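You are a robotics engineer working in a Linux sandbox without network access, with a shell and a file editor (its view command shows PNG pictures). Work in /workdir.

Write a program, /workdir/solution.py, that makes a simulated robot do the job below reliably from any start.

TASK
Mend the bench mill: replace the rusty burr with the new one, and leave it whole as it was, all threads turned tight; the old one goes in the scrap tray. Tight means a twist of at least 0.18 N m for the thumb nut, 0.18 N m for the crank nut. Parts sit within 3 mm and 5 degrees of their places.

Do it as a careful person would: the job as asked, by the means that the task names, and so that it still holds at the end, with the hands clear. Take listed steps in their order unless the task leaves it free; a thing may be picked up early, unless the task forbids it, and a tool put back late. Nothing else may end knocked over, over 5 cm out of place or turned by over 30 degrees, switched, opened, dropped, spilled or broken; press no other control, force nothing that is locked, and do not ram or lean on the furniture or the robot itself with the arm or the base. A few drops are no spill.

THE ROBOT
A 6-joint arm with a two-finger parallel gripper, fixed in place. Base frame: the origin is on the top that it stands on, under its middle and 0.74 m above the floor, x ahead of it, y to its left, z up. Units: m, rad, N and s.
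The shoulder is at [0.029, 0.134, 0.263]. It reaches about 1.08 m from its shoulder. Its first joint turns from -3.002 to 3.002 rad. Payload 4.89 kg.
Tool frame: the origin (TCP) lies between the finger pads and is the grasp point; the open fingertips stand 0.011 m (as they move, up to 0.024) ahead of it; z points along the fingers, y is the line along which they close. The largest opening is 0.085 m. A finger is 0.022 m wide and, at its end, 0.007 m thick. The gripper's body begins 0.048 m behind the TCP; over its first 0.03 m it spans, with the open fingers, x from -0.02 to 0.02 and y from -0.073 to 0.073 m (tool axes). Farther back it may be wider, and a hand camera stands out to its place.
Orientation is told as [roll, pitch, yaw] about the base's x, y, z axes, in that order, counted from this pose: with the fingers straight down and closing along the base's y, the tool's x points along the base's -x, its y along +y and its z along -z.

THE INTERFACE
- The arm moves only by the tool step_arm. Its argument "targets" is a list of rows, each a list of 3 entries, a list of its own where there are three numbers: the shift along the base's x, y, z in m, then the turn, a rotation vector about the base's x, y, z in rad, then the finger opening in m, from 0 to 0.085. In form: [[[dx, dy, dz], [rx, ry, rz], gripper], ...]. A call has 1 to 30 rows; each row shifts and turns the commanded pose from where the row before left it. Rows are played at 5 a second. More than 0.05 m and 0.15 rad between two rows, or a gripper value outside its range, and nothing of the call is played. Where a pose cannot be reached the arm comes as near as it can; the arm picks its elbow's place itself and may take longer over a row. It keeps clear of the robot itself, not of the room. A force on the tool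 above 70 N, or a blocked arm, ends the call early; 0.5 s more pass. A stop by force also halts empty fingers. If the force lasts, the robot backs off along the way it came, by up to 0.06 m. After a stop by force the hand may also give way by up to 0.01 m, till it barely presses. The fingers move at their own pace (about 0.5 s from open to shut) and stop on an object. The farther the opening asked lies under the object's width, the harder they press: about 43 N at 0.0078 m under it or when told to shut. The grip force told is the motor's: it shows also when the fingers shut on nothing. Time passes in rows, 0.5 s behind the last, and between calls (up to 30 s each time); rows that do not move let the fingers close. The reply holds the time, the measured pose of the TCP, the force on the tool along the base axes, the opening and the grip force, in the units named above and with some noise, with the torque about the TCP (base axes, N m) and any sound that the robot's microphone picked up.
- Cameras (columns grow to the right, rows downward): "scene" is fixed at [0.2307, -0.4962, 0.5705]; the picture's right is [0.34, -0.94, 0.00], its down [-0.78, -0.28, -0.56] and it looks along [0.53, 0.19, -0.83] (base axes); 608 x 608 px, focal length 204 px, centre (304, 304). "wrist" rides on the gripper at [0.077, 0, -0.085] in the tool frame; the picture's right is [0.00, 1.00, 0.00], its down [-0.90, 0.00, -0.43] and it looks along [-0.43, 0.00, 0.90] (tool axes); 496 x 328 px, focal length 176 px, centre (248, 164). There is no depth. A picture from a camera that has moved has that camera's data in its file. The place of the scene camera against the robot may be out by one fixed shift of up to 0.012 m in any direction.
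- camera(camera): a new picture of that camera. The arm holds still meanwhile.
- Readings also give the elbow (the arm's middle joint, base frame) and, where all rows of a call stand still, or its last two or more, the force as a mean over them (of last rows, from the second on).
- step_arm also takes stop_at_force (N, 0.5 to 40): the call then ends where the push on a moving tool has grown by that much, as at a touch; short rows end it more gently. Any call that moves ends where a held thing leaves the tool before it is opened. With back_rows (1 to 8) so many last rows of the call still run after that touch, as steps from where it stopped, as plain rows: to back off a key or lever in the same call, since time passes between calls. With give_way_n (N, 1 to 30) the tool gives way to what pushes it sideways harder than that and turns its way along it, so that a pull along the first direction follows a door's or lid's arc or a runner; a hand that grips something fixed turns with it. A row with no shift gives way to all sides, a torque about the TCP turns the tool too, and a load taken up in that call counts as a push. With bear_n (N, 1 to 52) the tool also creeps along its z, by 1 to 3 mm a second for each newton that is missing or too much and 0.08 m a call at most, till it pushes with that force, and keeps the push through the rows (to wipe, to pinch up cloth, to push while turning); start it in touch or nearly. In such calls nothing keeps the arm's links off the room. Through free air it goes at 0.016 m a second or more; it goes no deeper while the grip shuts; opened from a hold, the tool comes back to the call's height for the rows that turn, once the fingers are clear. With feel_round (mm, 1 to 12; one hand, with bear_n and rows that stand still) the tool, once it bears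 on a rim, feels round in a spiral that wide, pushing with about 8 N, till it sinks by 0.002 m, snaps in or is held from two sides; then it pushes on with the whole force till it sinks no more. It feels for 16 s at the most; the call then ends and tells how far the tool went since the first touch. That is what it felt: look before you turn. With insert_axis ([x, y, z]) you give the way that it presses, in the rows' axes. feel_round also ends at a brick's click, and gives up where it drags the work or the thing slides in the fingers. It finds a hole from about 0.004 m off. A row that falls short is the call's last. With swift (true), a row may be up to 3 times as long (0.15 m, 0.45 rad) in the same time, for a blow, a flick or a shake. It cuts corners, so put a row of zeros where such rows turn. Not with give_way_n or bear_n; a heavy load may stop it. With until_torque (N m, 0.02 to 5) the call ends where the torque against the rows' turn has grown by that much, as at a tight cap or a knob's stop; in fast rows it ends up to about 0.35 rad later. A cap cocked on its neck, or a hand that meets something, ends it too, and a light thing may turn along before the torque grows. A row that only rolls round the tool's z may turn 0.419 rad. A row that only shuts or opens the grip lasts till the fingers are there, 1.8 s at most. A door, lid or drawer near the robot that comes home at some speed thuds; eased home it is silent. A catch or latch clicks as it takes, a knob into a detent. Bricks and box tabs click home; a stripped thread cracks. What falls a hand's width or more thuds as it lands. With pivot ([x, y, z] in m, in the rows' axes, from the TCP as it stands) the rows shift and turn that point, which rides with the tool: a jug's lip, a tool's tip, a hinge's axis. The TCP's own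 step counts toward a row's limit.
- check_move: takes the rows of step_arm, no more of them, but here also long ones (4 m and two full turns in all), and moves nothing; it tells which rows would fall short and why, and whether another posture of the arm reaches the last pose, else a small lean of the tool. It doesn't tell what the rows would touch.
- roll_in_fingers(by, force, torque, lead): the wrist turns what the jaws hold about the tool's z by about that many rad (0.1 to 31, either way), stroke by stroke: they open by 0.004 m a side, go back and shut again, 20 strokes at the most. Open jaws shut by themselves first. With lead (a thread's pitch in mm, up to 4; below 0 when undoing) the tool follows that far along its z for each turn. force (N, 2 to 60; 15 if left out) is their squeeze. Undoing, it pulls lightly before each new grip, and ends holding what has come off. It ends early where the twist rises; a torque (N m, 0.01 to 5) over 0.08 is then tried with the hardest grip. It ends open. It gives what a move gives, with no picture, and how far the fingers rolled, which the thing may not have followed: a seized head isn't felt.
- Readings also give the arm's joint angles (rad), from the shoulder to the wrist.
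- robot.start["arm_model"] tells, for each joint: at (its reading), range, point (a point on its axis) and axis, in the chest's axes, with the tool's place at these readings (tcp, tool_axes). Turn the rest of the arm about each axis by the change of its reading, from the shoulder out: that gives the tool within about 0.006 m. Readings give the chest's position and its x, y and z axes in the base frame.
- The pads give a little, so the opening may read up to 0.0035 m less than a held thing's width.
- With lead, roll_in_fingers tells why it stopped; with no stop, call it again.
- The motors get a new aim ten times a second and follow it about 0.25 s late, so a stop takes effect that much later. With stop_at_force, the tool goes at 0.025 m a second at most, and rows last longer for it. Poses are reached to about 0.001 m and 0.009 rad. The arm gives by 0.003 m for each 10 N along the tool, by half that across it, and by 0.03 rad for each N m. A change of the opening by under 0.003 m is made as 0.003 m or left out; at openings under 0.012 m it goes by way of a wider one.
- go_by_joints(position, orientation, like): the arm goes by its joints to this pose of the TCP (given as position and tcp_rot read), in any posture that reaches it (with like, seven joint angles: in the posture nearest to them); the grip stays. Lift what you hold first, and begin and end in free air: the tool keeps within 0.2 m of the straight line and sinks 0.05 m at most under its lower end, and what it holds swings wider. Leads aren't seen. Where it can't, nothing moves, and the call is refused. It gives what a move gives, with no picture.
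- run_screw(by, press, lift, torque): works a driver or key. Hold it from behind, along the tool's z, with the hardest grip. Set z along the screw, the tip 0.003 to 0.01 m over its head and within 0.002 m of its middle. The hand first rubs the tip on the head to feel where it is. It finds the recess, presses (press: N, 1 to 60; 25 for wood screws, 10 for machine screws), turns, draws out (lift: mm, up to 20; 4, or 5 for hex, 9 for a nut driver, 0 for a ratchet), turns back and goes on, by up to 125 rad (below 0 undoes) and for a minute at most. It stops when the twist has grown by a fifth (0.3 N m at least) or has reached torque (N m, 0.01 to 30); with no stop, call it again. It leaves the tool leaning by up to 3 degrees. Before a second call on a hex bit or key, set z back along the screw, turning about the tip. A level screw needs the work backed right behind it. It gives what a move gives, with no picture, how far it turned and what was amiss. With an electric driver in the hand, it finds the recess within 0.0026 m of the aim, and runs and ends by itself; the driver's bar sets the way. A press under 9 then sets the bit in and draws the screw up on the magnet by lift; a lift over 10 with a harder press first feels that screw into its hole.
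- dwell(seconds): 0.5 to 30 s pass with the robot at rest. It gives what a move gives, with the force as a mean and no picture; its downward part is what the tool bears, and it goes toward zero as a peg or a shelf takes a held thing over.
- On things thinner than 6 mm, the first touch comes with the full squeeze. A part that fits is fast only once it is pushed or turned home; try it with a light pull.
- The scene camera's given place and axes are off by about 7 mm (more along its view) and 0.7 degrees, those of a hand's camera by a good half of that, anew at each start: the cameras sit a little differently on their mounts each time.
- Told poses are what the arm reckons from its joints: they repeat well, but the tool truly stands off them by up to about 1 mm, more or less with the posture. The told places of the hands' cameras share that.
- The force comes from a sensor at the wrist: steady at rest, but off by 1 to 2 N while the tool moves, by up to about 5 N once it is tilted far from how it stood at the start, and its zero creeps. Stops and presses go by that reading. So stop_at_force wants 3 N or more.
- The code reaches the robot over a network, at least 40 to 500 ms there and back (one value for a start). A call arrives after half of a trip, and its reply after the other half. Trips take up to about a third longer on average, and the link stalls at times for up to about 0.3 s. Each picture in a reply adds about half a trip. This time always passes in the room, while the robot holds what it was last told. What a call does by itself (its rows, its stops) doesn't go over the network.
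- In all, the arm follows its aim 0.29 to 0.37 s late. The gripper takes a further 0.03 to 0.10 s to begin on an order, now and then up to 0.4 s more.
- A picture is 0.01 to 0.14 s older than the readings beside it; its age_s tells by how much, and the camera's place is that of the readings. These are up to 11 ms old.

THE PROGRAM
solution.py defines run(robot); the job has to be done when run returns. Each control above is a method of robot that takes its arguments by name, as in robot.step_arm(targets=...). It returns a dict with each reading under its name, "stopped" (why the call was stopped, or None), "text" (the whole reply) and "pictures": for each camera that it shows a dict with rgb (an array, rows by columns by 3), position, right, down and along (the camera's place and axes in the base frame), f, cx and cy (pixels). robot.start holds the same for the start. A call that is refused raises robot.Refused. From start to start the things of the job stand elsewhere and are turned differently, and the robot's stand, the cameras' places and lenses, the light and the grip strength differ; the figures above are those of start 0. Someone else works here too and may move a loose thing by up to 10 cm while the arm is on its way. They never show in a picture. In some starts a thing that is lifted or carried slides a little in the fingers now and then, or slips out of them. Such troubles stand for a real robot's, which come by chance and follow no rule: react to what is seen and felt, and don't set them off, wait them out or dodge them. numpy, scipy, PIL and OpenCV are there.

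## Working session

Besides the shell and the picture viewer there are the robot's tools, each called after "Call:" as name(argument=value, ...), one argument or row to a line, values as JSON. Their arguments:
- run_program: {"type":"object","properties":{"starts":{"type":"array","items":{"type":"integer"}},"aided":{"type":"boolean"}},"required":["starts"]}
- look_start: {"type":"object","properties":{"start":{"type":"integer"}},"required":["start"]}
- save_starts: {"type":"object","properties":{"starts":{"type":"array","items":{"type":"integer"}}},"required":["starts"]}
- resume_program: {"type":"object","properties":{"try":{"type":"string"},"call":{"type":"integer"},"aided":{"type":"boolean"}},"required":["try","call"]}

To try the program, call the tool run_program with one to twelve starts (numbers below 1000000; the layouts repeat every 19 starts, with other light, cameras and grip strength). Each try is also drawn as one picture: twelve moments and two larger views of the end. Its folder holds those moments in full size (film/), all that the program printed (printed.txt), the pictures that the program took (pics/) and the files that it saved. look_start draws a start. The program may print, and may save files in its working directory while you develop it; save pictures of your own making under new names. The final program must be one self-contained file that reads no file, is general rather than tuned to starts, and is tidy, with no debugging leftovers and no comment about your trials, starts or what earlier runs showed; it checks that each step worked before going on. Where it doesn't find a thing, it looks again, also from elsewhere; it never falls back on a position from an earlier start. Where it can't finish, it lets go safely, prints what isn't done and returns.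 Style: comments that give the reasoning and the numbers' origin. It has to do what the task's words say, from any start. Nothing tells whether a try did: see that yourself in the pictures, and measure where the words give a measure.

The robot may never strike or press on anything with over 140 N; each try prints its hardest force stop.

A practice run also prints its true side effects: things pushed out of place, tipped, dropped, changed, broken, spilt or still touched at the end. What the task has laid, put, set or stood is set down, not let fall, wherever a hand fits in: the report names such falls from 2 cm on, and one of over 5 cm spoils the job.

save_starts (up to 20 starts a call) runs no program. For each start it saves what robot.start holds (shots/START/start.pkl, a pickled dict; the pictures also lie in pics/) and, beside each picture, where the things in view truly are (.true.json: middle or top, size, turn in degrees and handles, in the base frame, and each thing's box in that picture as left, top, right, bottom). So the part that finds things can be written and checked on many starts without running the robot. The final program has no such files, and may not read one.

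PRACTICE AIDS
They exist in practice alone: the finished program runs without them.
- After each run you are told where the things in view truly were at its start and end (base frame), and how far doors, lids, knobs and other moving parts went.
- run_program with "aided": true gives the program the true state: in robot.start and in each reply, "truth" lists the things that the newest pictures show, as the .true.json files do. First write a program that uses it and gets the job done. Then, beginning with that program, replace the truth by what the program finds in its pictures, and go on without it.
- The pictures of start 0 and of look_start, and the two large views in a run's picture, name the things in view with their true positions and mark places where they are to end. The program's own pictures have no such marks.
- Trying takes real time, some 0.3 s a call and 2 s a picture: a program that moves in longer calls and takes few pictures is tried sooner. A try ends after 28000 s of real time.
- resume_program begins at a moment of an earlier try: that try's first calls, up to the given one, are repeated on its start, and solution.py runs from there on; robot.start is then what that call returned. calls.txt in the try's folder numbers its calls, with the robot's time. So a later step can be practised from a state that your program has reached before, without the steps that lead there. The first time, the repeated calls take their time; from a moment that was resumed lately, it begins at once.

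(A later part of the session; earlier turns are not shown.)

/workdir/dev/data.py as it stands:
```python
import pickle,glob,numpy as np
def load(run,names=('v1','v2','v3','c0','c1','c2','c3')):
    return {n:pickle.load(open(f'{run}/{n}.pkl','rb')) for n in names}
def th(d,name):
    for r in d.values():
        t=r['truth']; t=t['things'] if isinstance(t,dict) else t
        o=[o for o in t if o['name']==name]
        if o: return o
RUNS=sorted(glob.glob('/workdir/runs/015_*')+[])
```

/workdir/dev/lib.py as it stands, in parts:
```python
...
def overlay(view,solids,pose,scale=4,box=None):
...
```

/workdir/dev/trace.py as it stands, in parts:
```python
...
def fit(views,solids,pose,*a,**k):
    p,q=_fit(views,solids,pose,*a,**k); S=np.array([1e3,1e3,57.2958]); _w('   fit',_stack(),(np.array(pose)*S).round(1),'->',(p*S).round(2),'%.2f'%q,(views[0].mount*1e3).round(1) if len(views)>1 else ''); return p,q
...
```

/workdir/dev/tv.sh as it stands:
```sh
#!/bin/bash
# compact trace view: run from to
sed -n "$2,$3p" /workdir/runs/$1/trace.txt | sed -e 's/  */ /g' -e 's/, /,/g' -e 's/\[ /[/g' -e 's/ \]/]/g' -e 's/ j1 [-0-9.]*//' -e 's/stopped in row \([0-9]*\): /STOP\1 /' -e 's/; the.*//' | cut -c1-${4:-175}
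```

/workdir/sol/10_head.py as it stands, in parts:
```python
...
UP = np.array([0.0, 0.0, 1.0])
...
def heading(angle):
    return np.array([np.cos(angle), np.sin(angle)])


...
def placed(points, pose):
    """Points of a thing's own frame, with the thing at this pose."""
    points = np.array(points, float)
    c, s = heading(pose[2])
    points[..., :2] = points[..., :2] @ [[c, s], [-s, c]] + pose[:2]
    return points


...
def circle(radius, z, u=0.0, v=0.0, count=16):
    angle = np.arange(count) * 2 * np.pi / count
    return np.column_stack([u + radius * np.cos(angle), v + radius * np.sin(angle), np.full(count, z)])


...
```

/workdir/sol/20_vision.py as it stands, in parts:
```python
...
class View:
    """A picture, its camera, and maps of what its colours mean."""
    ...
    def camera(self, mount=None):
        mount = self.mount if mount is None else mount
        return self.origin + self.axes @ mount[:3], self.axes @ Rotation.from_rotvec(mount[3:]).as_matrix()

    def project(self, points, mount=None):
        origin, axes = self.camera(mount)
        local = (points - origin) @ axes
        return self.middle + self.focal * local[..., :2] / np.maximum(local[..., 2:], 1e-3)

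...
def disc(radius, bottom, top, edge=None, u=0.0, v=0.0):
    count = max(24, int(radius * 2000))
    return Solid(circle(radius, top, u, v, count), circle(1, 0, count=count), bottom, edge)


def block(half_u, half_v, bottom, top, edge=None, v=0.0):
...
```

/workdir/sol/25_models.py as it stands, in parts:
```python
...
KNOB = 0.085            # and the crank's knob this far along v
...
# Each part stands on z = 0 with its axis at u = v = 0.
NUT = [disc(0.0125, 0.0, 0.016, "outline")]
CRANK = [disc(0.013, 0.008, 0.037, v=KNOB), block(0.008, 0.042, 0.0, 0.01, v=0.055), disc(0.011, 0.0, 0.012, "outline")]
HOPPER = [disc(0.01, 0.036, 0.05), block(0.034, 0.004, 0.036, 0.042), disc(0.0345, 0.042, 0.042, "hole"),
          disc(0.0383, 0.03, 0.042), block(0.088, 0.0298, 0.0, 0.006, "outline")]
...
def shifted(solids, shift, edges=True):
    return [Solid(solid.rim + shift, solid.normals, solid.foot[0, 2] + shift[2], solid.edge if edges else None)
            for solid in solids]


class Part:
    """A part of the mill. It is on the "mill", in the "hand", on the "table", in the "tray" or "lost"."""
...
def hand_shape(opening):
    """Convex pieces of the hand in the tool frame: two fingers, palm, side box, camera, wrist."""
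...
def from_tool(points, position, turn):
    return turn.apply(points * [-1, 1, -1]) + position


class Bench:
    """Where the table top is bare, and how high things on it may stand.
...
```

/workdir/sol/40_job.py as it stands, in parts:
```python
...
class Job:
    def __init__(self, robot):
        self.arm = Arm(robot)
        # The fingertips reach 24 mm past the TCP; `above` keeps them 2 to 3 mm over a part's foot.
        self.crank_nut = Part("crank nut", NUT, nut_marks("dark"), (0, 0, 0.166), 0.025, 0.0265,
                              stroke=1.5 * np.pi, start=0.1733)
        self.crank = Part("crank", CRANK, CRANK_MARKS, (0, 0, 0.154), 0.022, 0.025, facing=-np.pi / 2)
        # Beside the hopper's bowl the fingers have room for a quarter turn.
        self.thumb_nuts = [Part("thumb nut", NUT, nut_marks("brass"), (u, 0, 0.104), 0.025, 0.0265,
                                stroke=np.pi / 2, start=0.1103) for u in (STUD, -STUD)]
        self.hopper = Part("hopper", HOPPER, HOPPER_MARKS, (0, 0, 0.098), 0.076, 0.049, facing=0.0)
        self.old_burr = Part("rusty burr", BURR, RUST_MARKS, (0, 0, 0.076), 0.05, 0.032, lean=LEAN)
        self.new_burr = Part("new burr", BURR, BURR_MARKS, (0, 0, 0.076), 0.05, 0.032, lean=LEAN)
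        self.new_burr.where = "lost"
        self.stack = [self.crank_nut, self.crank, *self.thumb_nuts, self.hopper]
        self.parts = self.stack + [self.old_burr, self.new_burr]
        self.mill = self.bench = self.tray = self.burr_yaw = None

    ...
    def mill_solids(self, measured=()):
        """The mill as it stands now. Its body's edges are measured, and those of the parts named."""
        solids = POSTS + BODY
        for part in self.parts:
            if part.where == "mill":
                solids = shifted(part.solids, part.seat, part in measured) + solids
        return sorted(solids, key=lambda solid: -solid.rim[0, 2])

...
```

View /tmp/m.png

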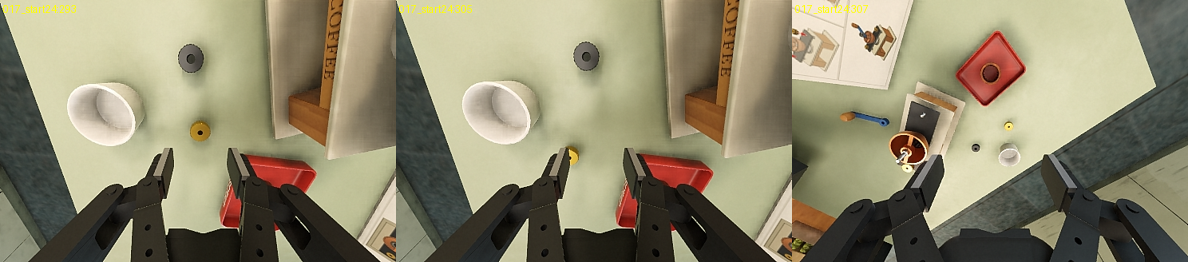

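```bash
cd /workdir && cat >> dev/lib.py <<'E'
def pk(run,n):
    d=pickle.load(open(f'/workdir/runs/{run}/p{n:04d}.pkl','rb')); a=d['arm']
    hand=[from_tool(p,np.array(a['position']),Rotation.from_euler('xyz',a['tcp_rot'])) for p in hand_shape(a['width'])[:3]]
    v=View(d['pictures']['wrist'],d['mount'],hand); t=d.get('truth') or []; t=t['things'] if isinstance(t,dict) else t
    v.truth=t; v.arm=a; v.raw=np.asarray(d['pictures']['wrist']['rgb'],np.uint8); return v
def zoom(v,centre,size,scale,pts=()):
    c=v.project(np.array(centre,float)); M=np.array([[scale,0,size[0]/2-c[0]*scale],[0,scale,size[1]/2-c[1]*scale]])
    im=cv2.warpAffine(v.raw,M,size,flags=cv2.INTER_CUBIC)[...,::-1].copy()
    for k,P in enumerate(pts):
        for p in v.project(np.array(P,float)): cv2.circle(im,tuple(np.round(M@[*p,1]).astype(int)),1,[(0,0,255),(0,255,0),(255,255,0),(255,0,255)][k%4],-1)
    return im
def grid(ims,cols,out='/tmp/m.png'):
    ims=list(ims)+[ims[0]*0]*(-len(ims)%cols); cv2.imwrite(out,np.vstack([np.hstack(ims[i:i+cols]) for i in range(0,len(ims),cols)]))
E
cat > /tmp/a.py <<'E'
exec(open('/workdir/dev/lib.py').read())
ims=[]
for r,n in (('017_start20',379),('017_start20',399),('017_start24',392),('017_start24',307),('017_start24',398),('017_start20',386),('017_start20',55),('017_start20',411)):
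    v=pk(r,n); t=[o for o in v.truth if o['name']=='mill crank'][0]; print(r,n,{k:t[k] for k in t if k not in('name','box')},v.arm['position'])
    d=np.linalg.norm(v.camera()[0]-t['centre'])
    ims.append(zoom(v,t['centre'],(300,520),d*23))
grid(ims,4)
E
python3 /tmp/a.py
```

```text
017_start20 379 {'centre': [0.481, -0.18, 0.019], 'size': [0.107, 0.024, 0.037], 'yaw': 174.0, 'tilt': 0, 'foot_top_z': [0.0, 0.037]} [0.5209, -0.1838, 0.0846]
017_start20 399 {'centre': [0.444, -0.183, 0.019], 'size': [0.107, 0.024, 0.037], 'yaw': -154.0, 'tilt': 0, 'foot_top_z': [0.0, 0.037]} [0.4802, -0.1647, 0.085]
017_start24 392 {'centre': [0.359, -0.238, 0.019], 'size': [0.107, 0.024, 0.037], 'yaw': 122.0, 'tilt': 0, 'foot_top_z': [0.0, 0.037]} [0.3816, -0.2726, 0.085]
017_start24 307 {'centre': [0.359, -0.238, 0.019], 'size': [0.107, 0.024, 0.037], 'yaw': 122.0, 'tilt': 0, 'foot_top_z': [0.0, 0.037]} [0.6645, -0.4241, 0.2994]
017_start24 398 {'centre': [0.458, -0.337, 0.208], 'size': [0.107, 0.024, 0.037], 'yaw': 123.0, 'tilt': 0, 'foot_top_z': [0.189, 0.227]} [0.4817, -0.3721, 0.2146]
017_start20 386 {'centre': [0.503, -0.284, 0.208], 'size': [0.107, 0.024, 0.037], 'yaw': 86.0, 'tilt': 0, 'foot_top_z': [0.189, 0.227]} [0.5001, -0.326, 0.2146]
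017_start20 55 {'centre': [0.507, -0.282, 0.168], 'size': [0.107, 0.024, 0.037], 'yaw': 82.0, 'tilt': 7, 'foot_top_z': [0.143, 0.193]} [0.5009, -0.3237, 0.1789]
017_start20 411 {'centre': [0.503, -0.151, 0.019], 'size': [0.107, 0.024, 0.037], 'yaw': -155.0, 'tilt': 0, 'foot_top_z': [0.0, 0.037]} [0.5147, -0.0813, 0.2993]
```

View /tmp/m.png

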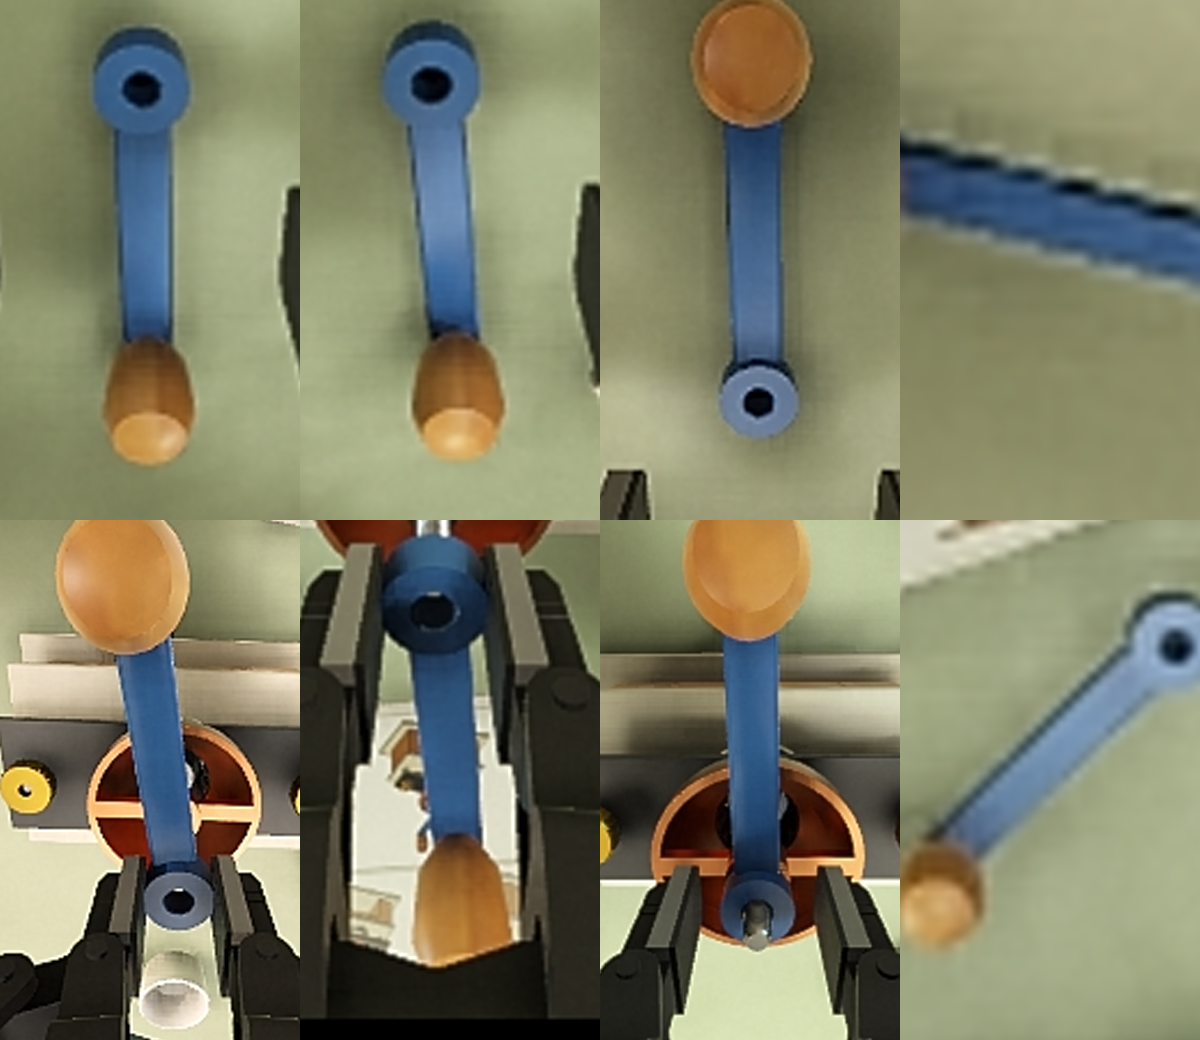

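```bash
cd /workdir && dev/tv.sh 017_start20 22 62 140; echo; dev/tv.sh 017_start24 22 56 140;  dev/tv.sh 017_start24 176 186 140; dev/tv.sh 017_start24 230 249 140
```

```text
 search survey<persist [(0.52,[676.0,-329.0,0.0])]
 search survey<persist [(0.93,[701.0,-324.0,0.0])]
 search survey<persist [(0.67,[676.0,-329.0,0.0])]
 search survey<persist [(0.73,[701.0,-319.0,0.0])]
 search survey<persist [(0.57,[701.0,-324.0,0.0])]
 search survey<persist [(0.9,[696.0,-329.0,0.0])]
 search survey<persist [(0.67,[585.0,-516.0,0.0])]
 search survey<persist [(0.69,[277.0,-48.0,0.0])]
 search survey<persist [(0.98,[271.0,-342.0,0.0])]
 search survey<persist [(0.65,[583.0,-510.0,0.0])]
 search survey<persist [(1.0,[271.0,-342.0,0.0])]
 search survey<persist [(0.64,[369.0,118.0,0.0])]
 search survey<persist [(0.83,[271.0,-344.0,0.0])]
== take_off crank nut
#15 26.3 go<travel [500.8 -324.3 249.6] [-0.002,0.0,-0.951] F [-0.2,0.1,0.9] Mz 0.01 w 0.0851 
#16 PIC hover<take_off
 fit hover<take_off [501.1 -324.1 350.5] -> [501.89 -324.24 350.46] 0.94 
#17 28.3 go<reach_in [502.1 -324.6 249.5] [-0.003,-0.002,-1.736] F [-0.3,0.0,-0.1] Mz 0.01 w 0.0396 
#18 29.1 go<go_height [501.8 -323.9 216.8] [-0.003,-0.002,-1.735] F [-0.6,-0.7,0.6] Mz 0.0 w 0.0396 
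#19 31.2 feel_to<feel_to [501.9 -324.2 192.4] [-0.003,-0.002,-1.735] F [-0.5,0.8,1.0] Mz 0.01 w 0.0396 stop_at_force 
#20 32.2 feel_axis<take_off [502. -324.2 192.6] [-0.003,-0.002,-1.735] F [-0.3,0.8,1.0] Mz 0.01 w 0.0396 
#21 33.2 grasp<feel_axis [500.9 -324.1 192.5] [-0.007,-0.002,-1.735] F [-4.4,1.0,2.6] Mz 0.02 w 0.0259 
#22 34.5 feel_axis<take_off [500.7 -324. 192.3] [0.002,0.0,-1.734] F [-0.2,0.2,0.6] Mz 0.0 w 0.0403 
#23 36.1 feel_axis<take_off [500.8 -324. 192.1] [0.004,-0.002,2.974] F [0.0,-0.7,0.1] Mz 0.0 w 0.0403 
#24 37.2 grasp<feel_axis [500.4 -325.1 192.8] [0.005,-0.002,2.974] F [-1.1,-4.8,1.0] Mz 0.0 w 0.0259 
#25 38.4 feel_axis<take_off [500.4 -325.1 192.7] [-0.002,0.003,2.974] F [-0.1,0.8,1.0] Mz -0.01 w 0.0403 
#26 40.1 feel_axis<take_off [500.4 -324.9 192.5] [0.002,0.0,-1.74] F [-1.0,0.8,0.5] Mz -0.01 w 0.0403 
#27 41.1 grasp<feel_axis [500.5 -324.9 192.6] [0.002,0.0,-1.74] F [-0.8,0.6,1.2] Mz -0.04 w 0.0259 
#28 42.4 feel_axis<take_off [500.5 -324.9 192.6] [0.002,0.0,-1.74] F [-1.0,0.7,0.4] Mz -0.01 w 0.0403 
#29 44.0 feel_axis<take_off [500.5 -324.9 192.4] [0.004,-0.002,2.97] F [-0.4,0.2,0.7] Mz 0.0 w 0.0403 
#30 45.1 grasp<feel_axis [500.5 -325.1 192.6] [0.004,-0.002,2.97] F [-0.7,1.0,0.8] Mz 0.04 w 0.0259 
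#31 46.3 feel_axis<take_off [500.5 -325.1 192.6] [0.004,-0.002,2.97] F [-0.8,0.3,0.8] Mz 0.0 w 0.0403 
#32 51.1 unscrew<take_off [500.8 -325.3 193.1] [0.003,-0.002,1.403] F [0.8,-1.0,-8.2] Mz -0.01 w 0.0259 
#33 59.0 unscrew<take_off [500.4 -325.2 193.9] [0.0,0.0,1.405] F [0.2,-0.8,-7.6] Mz -0.01 w 0.0259 
#34 66.8 unscrew<take_off [500.5 -325.3 195.1] [0.002,-0.002,1.407] F [0.4,-0.5,-7.6] Mz 0.0 w 0.0259 
#35 74.6 unscrew<take_off [500.5 -325.2 195.7] [0.004,0.0,1.403] F [0.8,-1.2,-7.7] Mz -0.01 w 0.0259 
#36 82.2 unscrew<take_off [500.4 -325.6 196.6] [0.0,-0.002,1.402] F [0.3,-0.8,-7.3] Mz 0.0 w 0.0259 
#37 90.1 unscrew<take_off [500.6 -325.3 197.8] [0.0,0.002,1.405] F [0.6,-1.3,-7.6] Mz -0.02 w 0.0259 
#38 97.9 unscrew<take_off [500.5 -325.4 198.7] [0.0,-0.004,1.4] F [0.9,-0.7,-8.3] Mz 0.0 w 0.0259 
#39 105.8 unscrew<take_off [500.7 -325.3 200.2] [0.004,0.0,1.403] F [0.9,-1.2,-7.7] Mz -0.02 w 0.0259 
#40 113.6 unscrew<take_off [500.5 -325.2 203.6] [0.002,0.0,1.401] F [-0.4,0.0,0.0] Mz 0.0 w 0.0259 

 search survey<persist [(0.51,[677.0,-378.0,0.0])]
 search survey<persist [(0.75,[687.0,-373.0,90.0])]
 search survey<persist [(0.33,[647.0,-378.0,0.0])]
 search survey<persist [(1.0,[702.0,-378.0,0.0])]
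 search survey<persist [(0.87,[702.0,-383.0,0.0])]
 search survey<persist [(0.97,[702.0,-383.0,0.0])]
 search survey<persist [(0.65,[588.0,-571.0,0.0])]
 search survey<persist [(0.63,[438.0,-23.0,0.0])]
 search survey<persist [(0.97,[178.0,-311.0,0.0])]
 search survey<persist [(0.96,[178.0,-313.0,0.0])]
 search survey<persist [(0.99,[176.0,-313.0,0.0])]
 search survey<persist [(0.62,[404.0,-469.0,0.0])]
 search survey<persist [(0.97,[178.0,-313.0,0.0])]
== take_off crank nut
#15 26.7 go<travel [482.1 -372.5 250.8] [0.002,-0.005,-1.154] F [0.1,0.0,-0.6] Mz 0.02 w 0.0851 
#16 PIC hover<take_off
 fit hover<take_off [481.9 -372.7 23.8] -> [481.81 -372.28 23.94] 0.96 
#17 29.0 go<reach_in [482.1 -372.7 250.7] [0.002,-0.005,-1.939] F [0.5,-0.4,-0.3] Mz 0.02 w 0.0403 
#18 30.0 go<go_height [481.9 -372.6 217.3] [0.0,-0.003,-1.937] F [-0.3,0.1,0.1] Mz 0.03 w 0.04 
#19 32.1 feel_to<feel_to [482. -372.5 193.2] [0.002,-0.003,-1.937] F [0.5,-0.1,0.7] Mz 0.0 w 0.04 stop_at_force 
#20 33.3 feel_axis<take_off [481.9 -372.4 193.4] [0.002,-0.003,-1.937] F [0.5,-0.1,1.0] Mz 0.01 w 0.04 
#21 34.5 grasp<feel_axis [481.6 -372.3 193.6] [0.0,-0.005,-1.937] F [-2.1,0.2,2.0] Mz 0.0 w 0.0259 
#22 35.9 feel_axis<take_off [481.8 -372.4 192.8] [0.0,-0.003,-1.937] F [0.1,-0.5,0.6] Mz 0.03 w 0.0397 
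#23 37.7 feel_axis<take_off [481.8 -372.4 192.7] [-0.002,-0.003,2.773] F [0.3,0.0,1.0] Mz 0.03 w 0.0397 
#24 38.9 grasp<feel_axis [481.6 -373. 193.] [0.0,-0.003,2.775] F [0.5,-4.6,0.3] Mz 0.01 w 0.0259 
#25 40.6 feel_axis<take_off [481.5 -373.3 192.8] [0.0,-0.003,2.775] F [0.0,-0.7,0.0] Mz 0.01 w 0.0403 
#26 42.4 feel_axis<take_off [481.6 -373.2 192.8] [-0.002,0.003,-1.936] F [0.2,-0.3,-0.5] Mz 0.02 w 0.0403 
#27 43.6 grasp<feel_axis [481.3 -373.2 192.7] [0.0,-0.005,-1.937] F [0.8,-0.6,0.2] Mz 0.05 w 0.0259 
#28 45.0 feel_axis<take_off [481.3 -373.2 192.7] [0.0,-0.005,-1.937] F [0.3,-0.3,0.2] Mz 0.05 w 0.0403 
#29 46.8 feel_axis<take_off [481.4 -373.2 192.6] [-0.002,-0.003,2.773] F [-0.2,-0.4,-0.2] Mz 0.01 w 0.0403 
#30 48.0 grasp<feel_axis [481.3 -373.2 192.8] [-0.002,-0.003,2.777] F [-1.1,-1.1,0.8] Mz -0.01 w 0.0259 
#31 49.3 feel_axis<take_off [481.3 -373.2 192.7] [-0.002,-0.003,2.777] F [-0.4,-0.2,0.0] Mz 0.02 w 0.0403 
#32 54.3 unscrew<take_off [481.2 -373.1 193.7] [-0.002,0.0,1.201] F [0.7,-2.2,-8.3] Mz 0.01 w 0.0259 
#33 62.3 unscrew<take_off [481.5 -373.2 194.5] [0.0,-0.004,1.201] F [1.0,-1.7,-7.5] Mz 0.01 w 0.0259 
#34 70.3 unscrew<take_off [481.4 -373.1 196.] [-0.002,0.0,1.202] F [0.7,-1.9,-8.1] Mz 0.03 w 0.0259 
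== take_off hopper
#151 456.9 go<travel [481.4 -372. 250.5] [-0.002,0.0,0.419] F [0.0,-0.6,0.3] Mz 0.01 w 0.0848 
#152 PIC hover<take_off ('thumb nut',[0.621,-0.273,0.008],40.0,0)
 fit hover<take_off [482.3 -372.4 24.] -> [482.18 -372.15 23.79] 0.99 
#153 458.1 go<reach_in [481.5 -371.9 250.4] [-0.002,0.0,0.419] F [-0.2,-0.5,0.2] Mz 0.02 w 0.0848 
#154 459.3 go<go_height [481.8 -371.3 171.5] [0.0,0.002,0.419] F [0.0,0.3,0.4] Mz 0.05 w 0.0848 
#155 461.5 feel_to<feel_to [481.9 -371.4 146.8] [0.0,0.0,0.419] F [0.0,-0.2,0.4] Mz 0.05 w 0.0848 stop_at_force 
#156 PIC see_between_fingers<take_off
 fit see_between_fingers<take_off [482.2 -372.1 23.8] -> [481.56 -371.52 23.82] 0.98 
#157 462.9 grasp<take_off [482. -371.6 146.9] [-0.002,0.0,0.419] F [0.2,-1.5,1.1] Mz 0.05 w 0.0762 
#158 465.3 feel_to<feel_to [482. -371.2 177.1] [-0.002,0.0,0.419] F [-0.3,0.0,-4.0] Mz 0.01 w 0.0762 stop_at_force 
== put_on hopper
#197 542.7 go<travel [481.6 -372.2 249.9] [0.005,0.0,0.414] F [0.2,0.0,0.6] Mz 0.04 w 0.0851 
#198 PIC hover<put_on ('burr',[0.48,-0.373,0.087],-141.0,0)
 fit hover<put_on [481.5 -371.9 24.] -> [481.85 -372.07 23.71] 1.00 
#200 547.3 go<travel [701.6 -572.7 108.7] [0.002,-0.004,1.732] F [-0.4,-0.6,0.1] Mz 0.05 w 0.0851 
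#201 PIC pick<put_on
 search spot<pick [(0.87,[704.0,-573.0,105.0]),(0.67,[700.0,-551.0,105.0])]
 fit spot<pick [703.9 -572.7 -75.] -> [701.92 -570.9 -80.87] 1.00 
#202 548.6 go<pick [702.2 -571.1 78.9] [0.002,-0.002,1.732] F [-0.2,-0.6,0.6] Mz 0.03 w 0.0851 
#203 549.5 go<go_height [702.4 -571.1 74.2] [0.002,-0.002,1.732] F [0.4,-0.5,-0.2] Mz 0.05 w 0.0851 
#204 551.7 feel_to<feel_to [702.4 -571.1 49.3] [0.002,-0.002,1.732] F [0.2,-0.2,1.1] Mz 0.05 w 0.0851 stop_at_force 
#205 552.9 grasp<pick [702.3 -571.1 49.3] [0.002,-0.002,1.732] F [-0.3,-0.8,1.0] Mz 0.0 w 0.0762 
#206 559.7 go<travel [546.7 -430.5 241.8] [0.0,-0.001,-1.416] F [0.7,-0.6,-3.8] Mz 0.04 w 0.0762 
#207 562.9 go<travel [482. -371.5 238.9] [0.003,-0.002,-2.726] F [-0.2,-0.4,-3.8] Mz 0.04 w 0.0762 
#208 PIC see_between_fingers<put_on ('copper hopper',[0.482,-0.372,0.215],24.0,0)
 fit see_between_fingers<put_on [481.6 -371.5 23.8] -> [482.78 -370.96 23.71] 0.95 
#209 564.9 go<travel [480.8 -372.2 234.7] [0.003,-0.002,-2.726] F [-0.1,-0.9,-3.9] Mz 0.05 w 0.0762 
#210 570.6 feel_to<feel_to [480.7 -372.1 147.4] [0.003,-0.002,-2.726] F [0.4,-1.1,-2.4] Mz 0.05 w 0.0762 stop_at_force STOP24 the force on t
#211 571.8 release<put_on [480.7 -372.1 147.4] [0.003,-0.002,-2.726] F [0.2,-0.8,0.2] Mz 0.05 w 0.0851 
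#212 573.2 go<go_height [480.7 -372. 249.8] [0.005,0.0,-2.726] F [-0.3,0.2,-0.5] Mz 0.01 w 0.0851 
```

```bash
cd /workdir && cat > /tmp/a.py <<'E'
exec(open('/workdir/dev/lib.py').read())
ims=[]
for r,n,c in (('017_start20',222,(541.6,-483)),('017_start20',298,(601.5,-462.6)),('017_start24',293,(601.9,-492.7)),('017_start24',310,(646.1,-522.7)),('017_start20',379,(622,-205)),('017_start24',293,None)):
    v=pk(r,n); t=[o for o in v.truth if o['name']=='crank nut']
    if c is None: c=np.array(t[0]['centre'][:2])*1e3
    c=np.array([*c,8])/1e3
    d=np.linalg.norm(v.camera()[0]-c)
    ims.append(zoom(v,c,(400,400),d*55,[circle(.013,.016,*c[:2],24),circle(.013,0,*c[:2],24),circle(.004,.016,*c[:2],12)]))
    print([o for o in v.truth if 'nut' in o['name']][0])
grid(ims,3)
E
python3 /tmp/a.py
```

```text
{'name': 'thumb nut', 'centre': [0.541, -0.484, 0.008], 'size': [0.026, 0.026, 0.016], 'yaw': 22.0, 'tilt': 0, 'foot_top_z': [0.0, 0.016]}
{'name': 'thumb nut', 'centre': [0.429, -0.312, 0.112], 'size': [0.026, 0.026, 0.016], 'yaw': -41.0, 'tilt': 0, 'foot_top_z': [0.104, 0.12]}
{'name': 'thumb nut', 'centre': [0.414, -0.401, 0.112], 'size': [0.026, 0.026, 0.016], 'yaw': 10.0, 'tilt': 0, 'foot_top_z': [0.104, 0.12]}
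{'name': 'thumb nut', 'centre': [0.414, -0.401, 0.112], 'size': [0.026, 0.026, 0.016], 'yaw': 10.0, 'tilt': 0, 'foot_top_z': [0.104, 0.12]}
{'name': 'thumb nut', 'centre': [0.43, -0.312, 0.112], 'size': [0.026, 0.026, 0.016], 'yaw': -41.0, 'tilt': 0, 'foot_top_z': [0.104, 0.12]}
{'name': 'thumb nut', 'centre': [0.414, -0.401, 0.112], 'size': [0.026, 0.026, 0.016], 'yaw': 10.0, 'tilt': 0, 'foot_top_z': [0.104, 0.12]}
```

View /tmp/m.png

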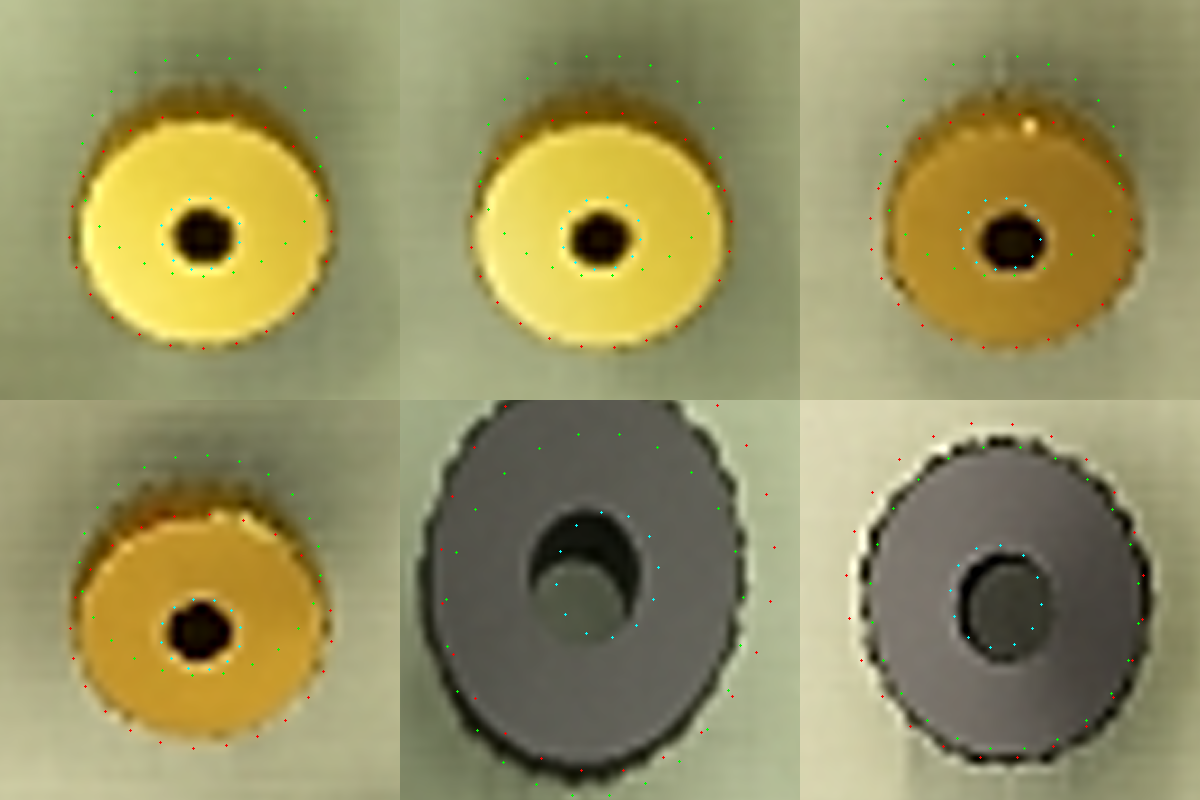

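```bash
cd /workdir && python3 - <<'E'
import re
p='sol/25_models.py'; s=open(p).read()
s=s.replace('''NUT = [disc(0.0125, 0.0, 0.016, "outline")]
CRANK = [disc(0.013, 0.008, 0.037, v=KNOB), block(0.008, 0.042, 0.0, 0.01, v=0.055), disc(0.011, 0.0, 0.012, "outline")]
''','''THUMB_NUT = [disc(0.003, 0.016, 0.016, "hole"), disc(0.0127, 0.008, 0.016, "outline")]
CRANK_NUT = [disc(0.004, 0.016, 0.016, "hole"), disc(0.0127, 0.008, 0.016, "outline")]
CRANK = [disc(0.012, 0.008, 0.037, v=KNOB), disc(0.004, 0.012, 0.012, "hole"), disc(0.011, 0.0, 0.012, "outline"),
         block(0.007, 0.042, 0.004, 0.008, "outline", v=0.045)]
''')
open(p,'w').write(s)
p='sol/40_job.py'; s=open(p).read()
s=s.replace('Part("crank nut", NUT,','Part("crank nut", CRANK_NUT,').replace('Part("thumb nut", NUT,','Part("thumb nut", THUMB_NUT,')
open(p,'w').write(s)
E
cat > /tmp/a.py <<'E'
exec(open('/workdir/dev/lib.py').read())
rng=np.random.default_rng(0); ims=[]; S=np.array([1e3,1e3,57.296])
def test(v,name,solids,foot,reaches,off=0.003,dyaw=0.06,k=0):
    ts=[o for o in v.truth if o['name']==name]; t=min(ts,key=lambda o:np.linalg.norm(np.array(o['centre'][:2])-v.arm['position'][:2]))
    yaw=np.radians(t['yaw']); p=np.array([*t['centre'][:2],yaw])
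    if name=='mill crank': p[:2]-=0.043*heading(yaw); p[2]-=np.pi/2
    sol=shifted(solids,foot*UP); R=[]
    for _ in range(8):
        q,a=fit([v],sol,p+rng.uniform(-1,1,3)*[off,off,dyaw],reaches); R.append([*((q-p)*S),a])
    R=np.array(R); print(name,foot,'err',np.median(R,0),'spread',np.ptp(R,axis=0), 'vs tcp',(q[:2]-v.arm['position'][:2])*1e3)
    ims.append(overlay(v,sol,q,3,(300,500)))
if __name__=='__main__':
  for r,n in (('017_start20',222),('017_start20',298),('017_start24',293),('017_start24',310)): test(pk(r,n),'thumb nut',THUMB_NUT,0,(4,3,2,1.5))
  for r,n in (('017_start20',379),('017_start24',293)): test(pk(r,n),'crank nut',CRANK_NUT,0,(4,3,2,1.5))
  ims.clear()
  for r,n in (('017_start20',379),('017_start20',399),('017_start24',392),('017_start20',411)): test(pk(r,n),'mill crank',CRANK,0,(7,5,3,2,1.5))
  for r,n in (('017_start20',386),('017_start24',398),('017_start24',416),('017_start24',460)):
    v=pk(r,n); test(v,'mill crank',CRANK,v.arm['position'][2]-0.025,(7,5,3,2,1.5))
  grid(ims,4)
E
python3 /tmp/a.py
```

```text
thumb nut 0 err [0.78 1.24 0.3  0.99] spread [0.05 0.07 6.26 0.02] vs tcp [0.27 1.72]
thumb nut 0 err [0.91 1.11 0.06 1.  ] spread [0.07 0.06 5.93 0.02] vs tcp [1.31 1.51]
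thumb nut 0 err [ 1.58  0.52 -0.64  1.  ] spread [0.06 0.08 6.02 0.  ] vs tcp [0.69 1.2 ]
thumb nut 0 err [1.32 0.7  1.67 1.  ] spread [0.05 0.07 6.74 0.  ] vs tcp [0.34 1.3 ]
crank nut 0 err [-0.02  1.74 -0.42  0.94] spread [0.15 0.19 6.3  0.04] vs tcp [101.06 -19.39]
crank nut 0 err [ 0.85  0.98 -0.56  1.  ] spread [0.18 0.08 5.78 0.  ] vs tcp [-79.02 -19.37]
mill crank 0 err [-0.77  1.08 -0.12  0.93] spread [0.02 0.03 0.09 0.01] vs tcp [2.11 0.37]
mill crank 0 err [-0.08  1.44  0.39  0.97] spread [0.03 0.03 0.02 0.  ] vs tcp [2.39 1.99]
mill crank 0 err [0.68 1.55 0.47 0.93] spread [0.02 0.02 0.02 0.01] vs tcp [ 0.87 -0.31]
mill crank 0 err [ 0.59  0.67 -1.21  0.97] spread [0.13 0.04 0.12 0.  ] vs tcp [ 27.85 -50.84]
mill crank 0.18960000000000002 err [0.59 1.69 0.83 0.81] spread [0.04 0.03 0.08 0.06] vs tcp [0.49 0.8 ]
mill crank 0.18960000000000002 err [ 1.65  1.03 -0.43  0.78] spread [0.06 0.03 0.1  0.03] vs tcp [1.36 0.07]
mill crank 0.1895 err [ 0.63  1.42 -0.51  0.76] spread [0.05 0.01 0.06 0.02] vs tcp [0.89 0.84]
mill crank 0.18960000000000002 err [0.63 0.91 0.11 0.9 ] spread [5.01 6.2  0.91 0.62] vs tcp [-3.58 -7.14]
```

View /tmp/m.png

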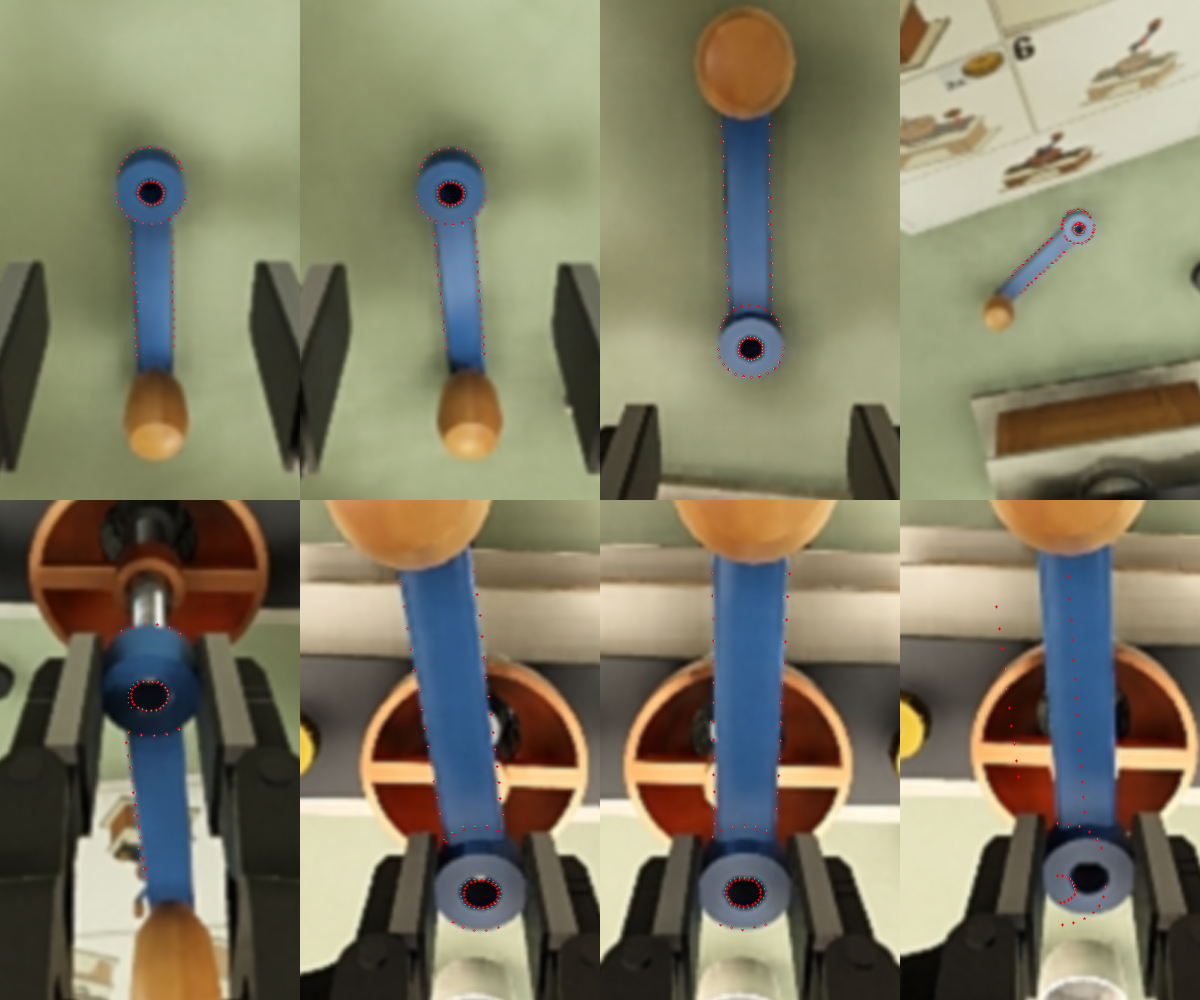

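```bash
cd /workdir && cat > /tmp/b.py <<'E'
exec(open('/workdir/dev/lib.py').read())
for r in ('017_start20','017_start24'):
  for f in sorted(glob.glob(f'/workdir/runs/{r}/p0*.pkl'))[::3]:
    d=pickle.load(open(f,'rb')); a=d['arm']; p=d['pictures']['wrist']
    R=Rotation.from_euler('xyz',a['tcp_rot'])
    A=Rotation.from_matrix(np.array([p['right'],p['down'],p['along']]).T)
    loc=R.inv().apply(np.array(p['position'])-a['position'])
    print(f[-9:],np.array(a['tcp_rot']),loc*1e3,(R.inv()*A).as_rotvec()*1e3, [k for k in d if k not in('pictures','arm','truth','mount','text')][:0], d['mount']*1e3 if f.endswith('0016.pkl') else '')
print(d.keys(), d['text'][:600])
E
python3 /tmp/b.py
```

```text
p0002.pkl [-0.  0.  0.] [-76.27   0.73  85.05] [1974.12 1972.39  449.37] [] 
p0008.pkl [ 0.    0.   -2.52] [-77.92  -0.77  85.5 ] [1977.29 1974.71  446.48] [] 
p0014.pkl [-0.   -0.    2.19] [-76.11  -1.06  85.45] [1975.8  1975.07  442.25] [] 
p0055.pkl [-0.    0.   -1.74] [-78.09   0.72  84.9 ] [1976.81 1973.84  449.3 ] [] 
p0153.pkl [ 0.    0.   -0.17] [-76.27   1.32  85.  ] [1975.4  1973.56  447.19] [] 
p0169.pkl [ 0.    0.   -2.04] [-78.25   0.15  84.89] [1976.07 1973.03  447.87] [] 
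p0186.pkl [ 0.    0.62 -1.23] [-77.66   0.93  84.42] [1974.53 1974.99  448.29] [] 
p0204.pkl [-0.    0.01 -0.17] [-76.62   1.34  84.92] [1975.54 1972.33  446.85] [] 
p0219.pkl [ 0.   -0.   -0.17] [-76.32   1.25  85.05] [1974.43 1974.52  447.99] [] 
p0298.pkl [ 0.    0.   -0.37] [-76.79   1.16  84.87] [1975.08 1973.47  449.07] [] 
p0386.pkl [ 0.   -0.    1.42] [-75.83  -0.27  84.85] [1974.92 1973.61  445.06] [] 
p0409.pkl [ 0.    0.   -1.75] [-77.92   0.46  85.04] [1975.23 1974.47  448.23] [] 
p0002.pkl [0. 0. 0.] [-76.1   0.6  84.7] [1972.64 1974.8   446.28] [] 
p0008.pkl [0.   0.   2.77] [-76.93  -1.2   85.  ] [1977.89 1975.42  447.38] [] 
p0014.pkl [ 0.  -0.   1.2] [-75.66   0.02  84.85] [1975.91 1973.5   442.86] [] 
p0054.pkl [ 0.    0.   -1.16] [-77.48   0.69  84.85] [1973.33 1972.15  447.47] [] 
p0152.pkl [-0.    0.    0.42] [-75.95   0.38  84.7 ] [1974.76 1975.8   445.  ] [] 
p0169.pkl [-0.    0.63 -1.49] [-77.9    0.3   84.38] [1972.98 1973.59  449.33] [] 
p0186.pkl [0.01 0.62 0.3 ] [-76.62   0.83  85.04] [1975.31 1972.49  444.52] [] 
p0201.pkl [ 0.   -0.    1.73] [-75.97  -0.59  85.21] [1978.17 1975.33  442.64] [] 
p0217.pkl [ 0.    0.   -0.15] [-76.56   0.7   84.97] [1972.09 1975.37  444.34] [] 
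p0302.pkl [-0.    0.    0.41] [-76.34   0.44  84.85] [1973.92 1975.19  444.42] [] 
p0310.pkl [-0.   0.  -2.3] [-77.8  -0.6  85.4] [1976.27 1973.36  450.6 ] [] 
p0398.pkl [ 0.    0.   -1.13] [-77.31   0.66  84.9 ] [1973.77 1974.46  448.66] [] 
p0416.pkl [ 0.   -0.01 -1.13] [-77.61   1.08  84.99] [1973.25 1974.24  446.59] [] 
p0430.pkl [ 0.   -0.   -2.27] [-77.65  -0.51  84.96] [1975.53 1974.22  448.09] [] 
p0442.pkl [ 0.    0.   -1.14] [-77.58   0.69  84.79] [1973.52 1974.06  447.37] [] 
p0460.pkl [-0.    0.   -1.13] [-77.47   0.48  85.09] [1974.02 1973.45  447.99] [] 
dict_keys(['stopped', 'text', 'taken', 'truth', 'pictures', 'arm', 'mount']) taken
```

```bash
cd /workdir && cat > /tmp/b.py <<'E'
exec(open('/workdir/dev/lib.py').read())
S=np.array([1e3,1e3,57.296])
def mk(r,n,variant,mount,ref):
    d=pickle.load(open(f'/workdir/runs/{r}/p{n:04d}.pkl','rb')); a=d['arm']; p=dict(d['pictures']['wrist'])
    R=Rotation.from_euler('xyz',a['tcp_rot']); pos=np.array(a['position'])
    A=Rotation.from_matrix(np.array([p['right'],p['down'],p['along']]).T)
    if not ref: ref+= [R.inv()*A]
    if variant=='B':
        p['position']=pos+R.apply([-.077,0,.085]); p['right'],p['down'],p['along']=(R*ref[0]).as_matrix().T
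    if variant=='C':
        p['position']=pos+R.apply([-.077,0,.085])
    hand=[from_tool(q,pos,R) for q in hand_shape(a['width'])[:3]]
    v=View(p,mount,hand); v.arm=a; return v
class R0: start={'width':.085,'arm_model':{'point':[[0,0,0]]},'position':[0,0,0],'tcp_rot':[0,0,0],'joint angles':[0]*7}
for r,guess,felt,hov,inhand in (('017_start20',(.501,-.324,-.166),(500.5,-325.1),[(16,5),(51,4),(65,3),(109,2),(153,1),(172,0),(186,0),(204,0)],[(213,'h'),(386,'c'),(195,'b')]),
                    ('017_start24',(.482,-.3725,.415),(481.3,-373.2),[(16,5),(50,4),(64,3),(108,2),(152,1),(169,0),(183,0),(198,0)],[(208,'h'),(398,'c'),(416,'c'),(192,'b')])):
  for variant in 'ABC':
    mount=np.zeros(6); ref=[]; J=Job(R0)
    close=[mk(r,n,variant,mount,ref) for n in (6,8,10,12,14)]
    pose,q=fit(close,J.mill_solids([J.hopper]),np.array(guess),(6,5,4,3,2,1.5,1.5),True)
    print(r,variant,'cal',pose*S,round(q,2),mount*1e3,'felt',felt); out=[]
    for n,k in hov:
        for i,part in enumerate(J.stack[::-1]): part.where='mill' if i<k else 'x'
        p,q=fit([mk(r,n,variant,mount,ref)],J.mill_solids(),pose,(4,3,2,1.5)); out.append(p*S)
    out=np.array(out); print('   hover mean',out.mean(0),'sd',out.std(0))
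    for n,k in inhand:
        part={'h':J.hopper,'c':J.crank,'b':J.new_burr}[k]; v=mk(r,n,variant,mount,ref); pos=np.array(v.arm['position']); yaw=v.arm['tcp_rot'][2]
        g=np.array([*(pos[:2]-0.003*(k=='b')*heading(yaw)),pose[2]+(k=='c')*.07])
        p,q=fit([v],shifted(part.solids,(pos[2]-part.above)*UP),g,(7,5,3,2,1.5)); print('   inhand',k,placed(p[:2]-g[:2],(0,0,-yaw))*1e3,round(q,2))
E
python3 /tmp/b.py
```

```text
017_start20 A cal [ 501.06 -324.13   -9.47] 0.91 [-0.36  1.28  8.   -5.21 -1.46 -0.62] felt (500.5, -325.1)
   hover mean [ 501.26 -323.86   -9.57] sd [0.29 0.37 0.14]
   inhand h [0.03 0.9 ] 0.71
   inhand c [ 0.89 -0.35] 0.79
   inhand b [-2.24  1.56] 0.8
017_start20 B cal [ 500.12 -325.21   -9.51] 0.91 [-0.48  1.24  7.62 -6.43 -1.73 -0.62] felt (500.5, -325.1)
   hover mean [ 500.21 -324.97   -9.62] sd [0.17 0.25 0.16]
   inhand h [-0.99 -0.27] 0.65
   inhand c [ 0.04 -0.05] 0.79
   inhand b [-1.51  0.12] 0.81
017_start20 C cal [ 500.57 -325.31   -9.49] 0.91 [-0.51  1.6   7.68 -5.18 -1.16 -0.17] felt (500.5, -325.1)
   hover mean [ 500.66 -325.14   -9.6 ] sd [0.25 0.22 0.14]
   inhand h [-0.63 -0.14] 0.62
   inhand c [ 0.26 -0.21] 0.81
   inhand b [-1.19  0.29] 0.81
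017_start24 A cal [ 481.88 -372.71   23.8 ] 0.95 [-1.67  0.44 -1.58 -0.43 -2.25 -0.41] felt (481.3, -373.2)
   hover mean [ 481.9  -372.28   23.89] sd [0.23 0.36 0.11]
   inhand h [-0.93 -0.18] 0.95
   inhand c [0.52 1.27] 0.79
   inhand c [-0.35  1.21] 0.77
   inhand b [-1.91  1.02] 0.84
017_start24 B cal [ 481.32 -373.32   23.87] 0.94 [-2.38  0.61 -1.27 -0.84 -2.1  -0.42] felt (481.3, -373.2)
   hover mean [ 481.38 -372.65   23.92] sd [0.25 0.42 0.08]
   inhand h [-0.57 -0.01] 0.96
   inhand c [0.6  0.24] 0.75
   inhand c [ 0.02 -0.01] 0.8
   inhand b [-1.09 -0.1 ] 0.84
017_start24 C cal [ 481.33 -373.76   23.8 ] 0.95 [-1.58  0.67 -1.55 -0.37 -2.49 -0.48] felt (481.3, -373.2)
   hover mean [ 481.52 -373.33   23.9 ] sd [0.18 0.33 0.13]
   inhand h [-0.46  0.52] 0.96
   inhand c [1.18 0.7 ] 0.75
   inhand c [0.53 0.19] 0.77
   inhand b [-0.49  0.3 ] 0.84
```

```bash
cd /workdir && cat > /tmp/c.py <<'E'
exec(open('/workdir/dev/lib.py').read())
ims=[]
for r,c in (('017_start20',(.5,-.324)),('017_start24',(.481,-.372))):
    views=[pk(r,n) for n in (2,4,6,8,10,12,14)]; m=pk(r,16).mount
    for v in views: v.mount=m
    b=Bench(views,np.array(c)); print([ (o['name'],o['centre'],o['yaw']) for v in views[:1] for o in v.truth if o['name']=='leaflet'], views[1].arm['position'])
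    im=cv2.applyColorMap((b.fixed/0.3*255).astype(np.uint8),cv2.COLORMAP_TURBO)[::-1,::-1][10:130,10:130]
    ims.append(cv2.resize(im,(480,480),interpolation=cv2.INTER_NEAREST))
    ims.append(cv2.copyMakeBorder(views[1].raw[...,::-1][:,8:488],76,76,0,0,0))
grid(ims,2)
E
python3 /tmp/c.py
```

```text
[('leaflet', [0.64, -0.006, 0.133], -2.0)] [0.5991, 0.0744, 0.4501]
[('leaflet', [0.645, -0.078, 0.133], 17.0)] [0.62, 0.0377, 0.4505]
```

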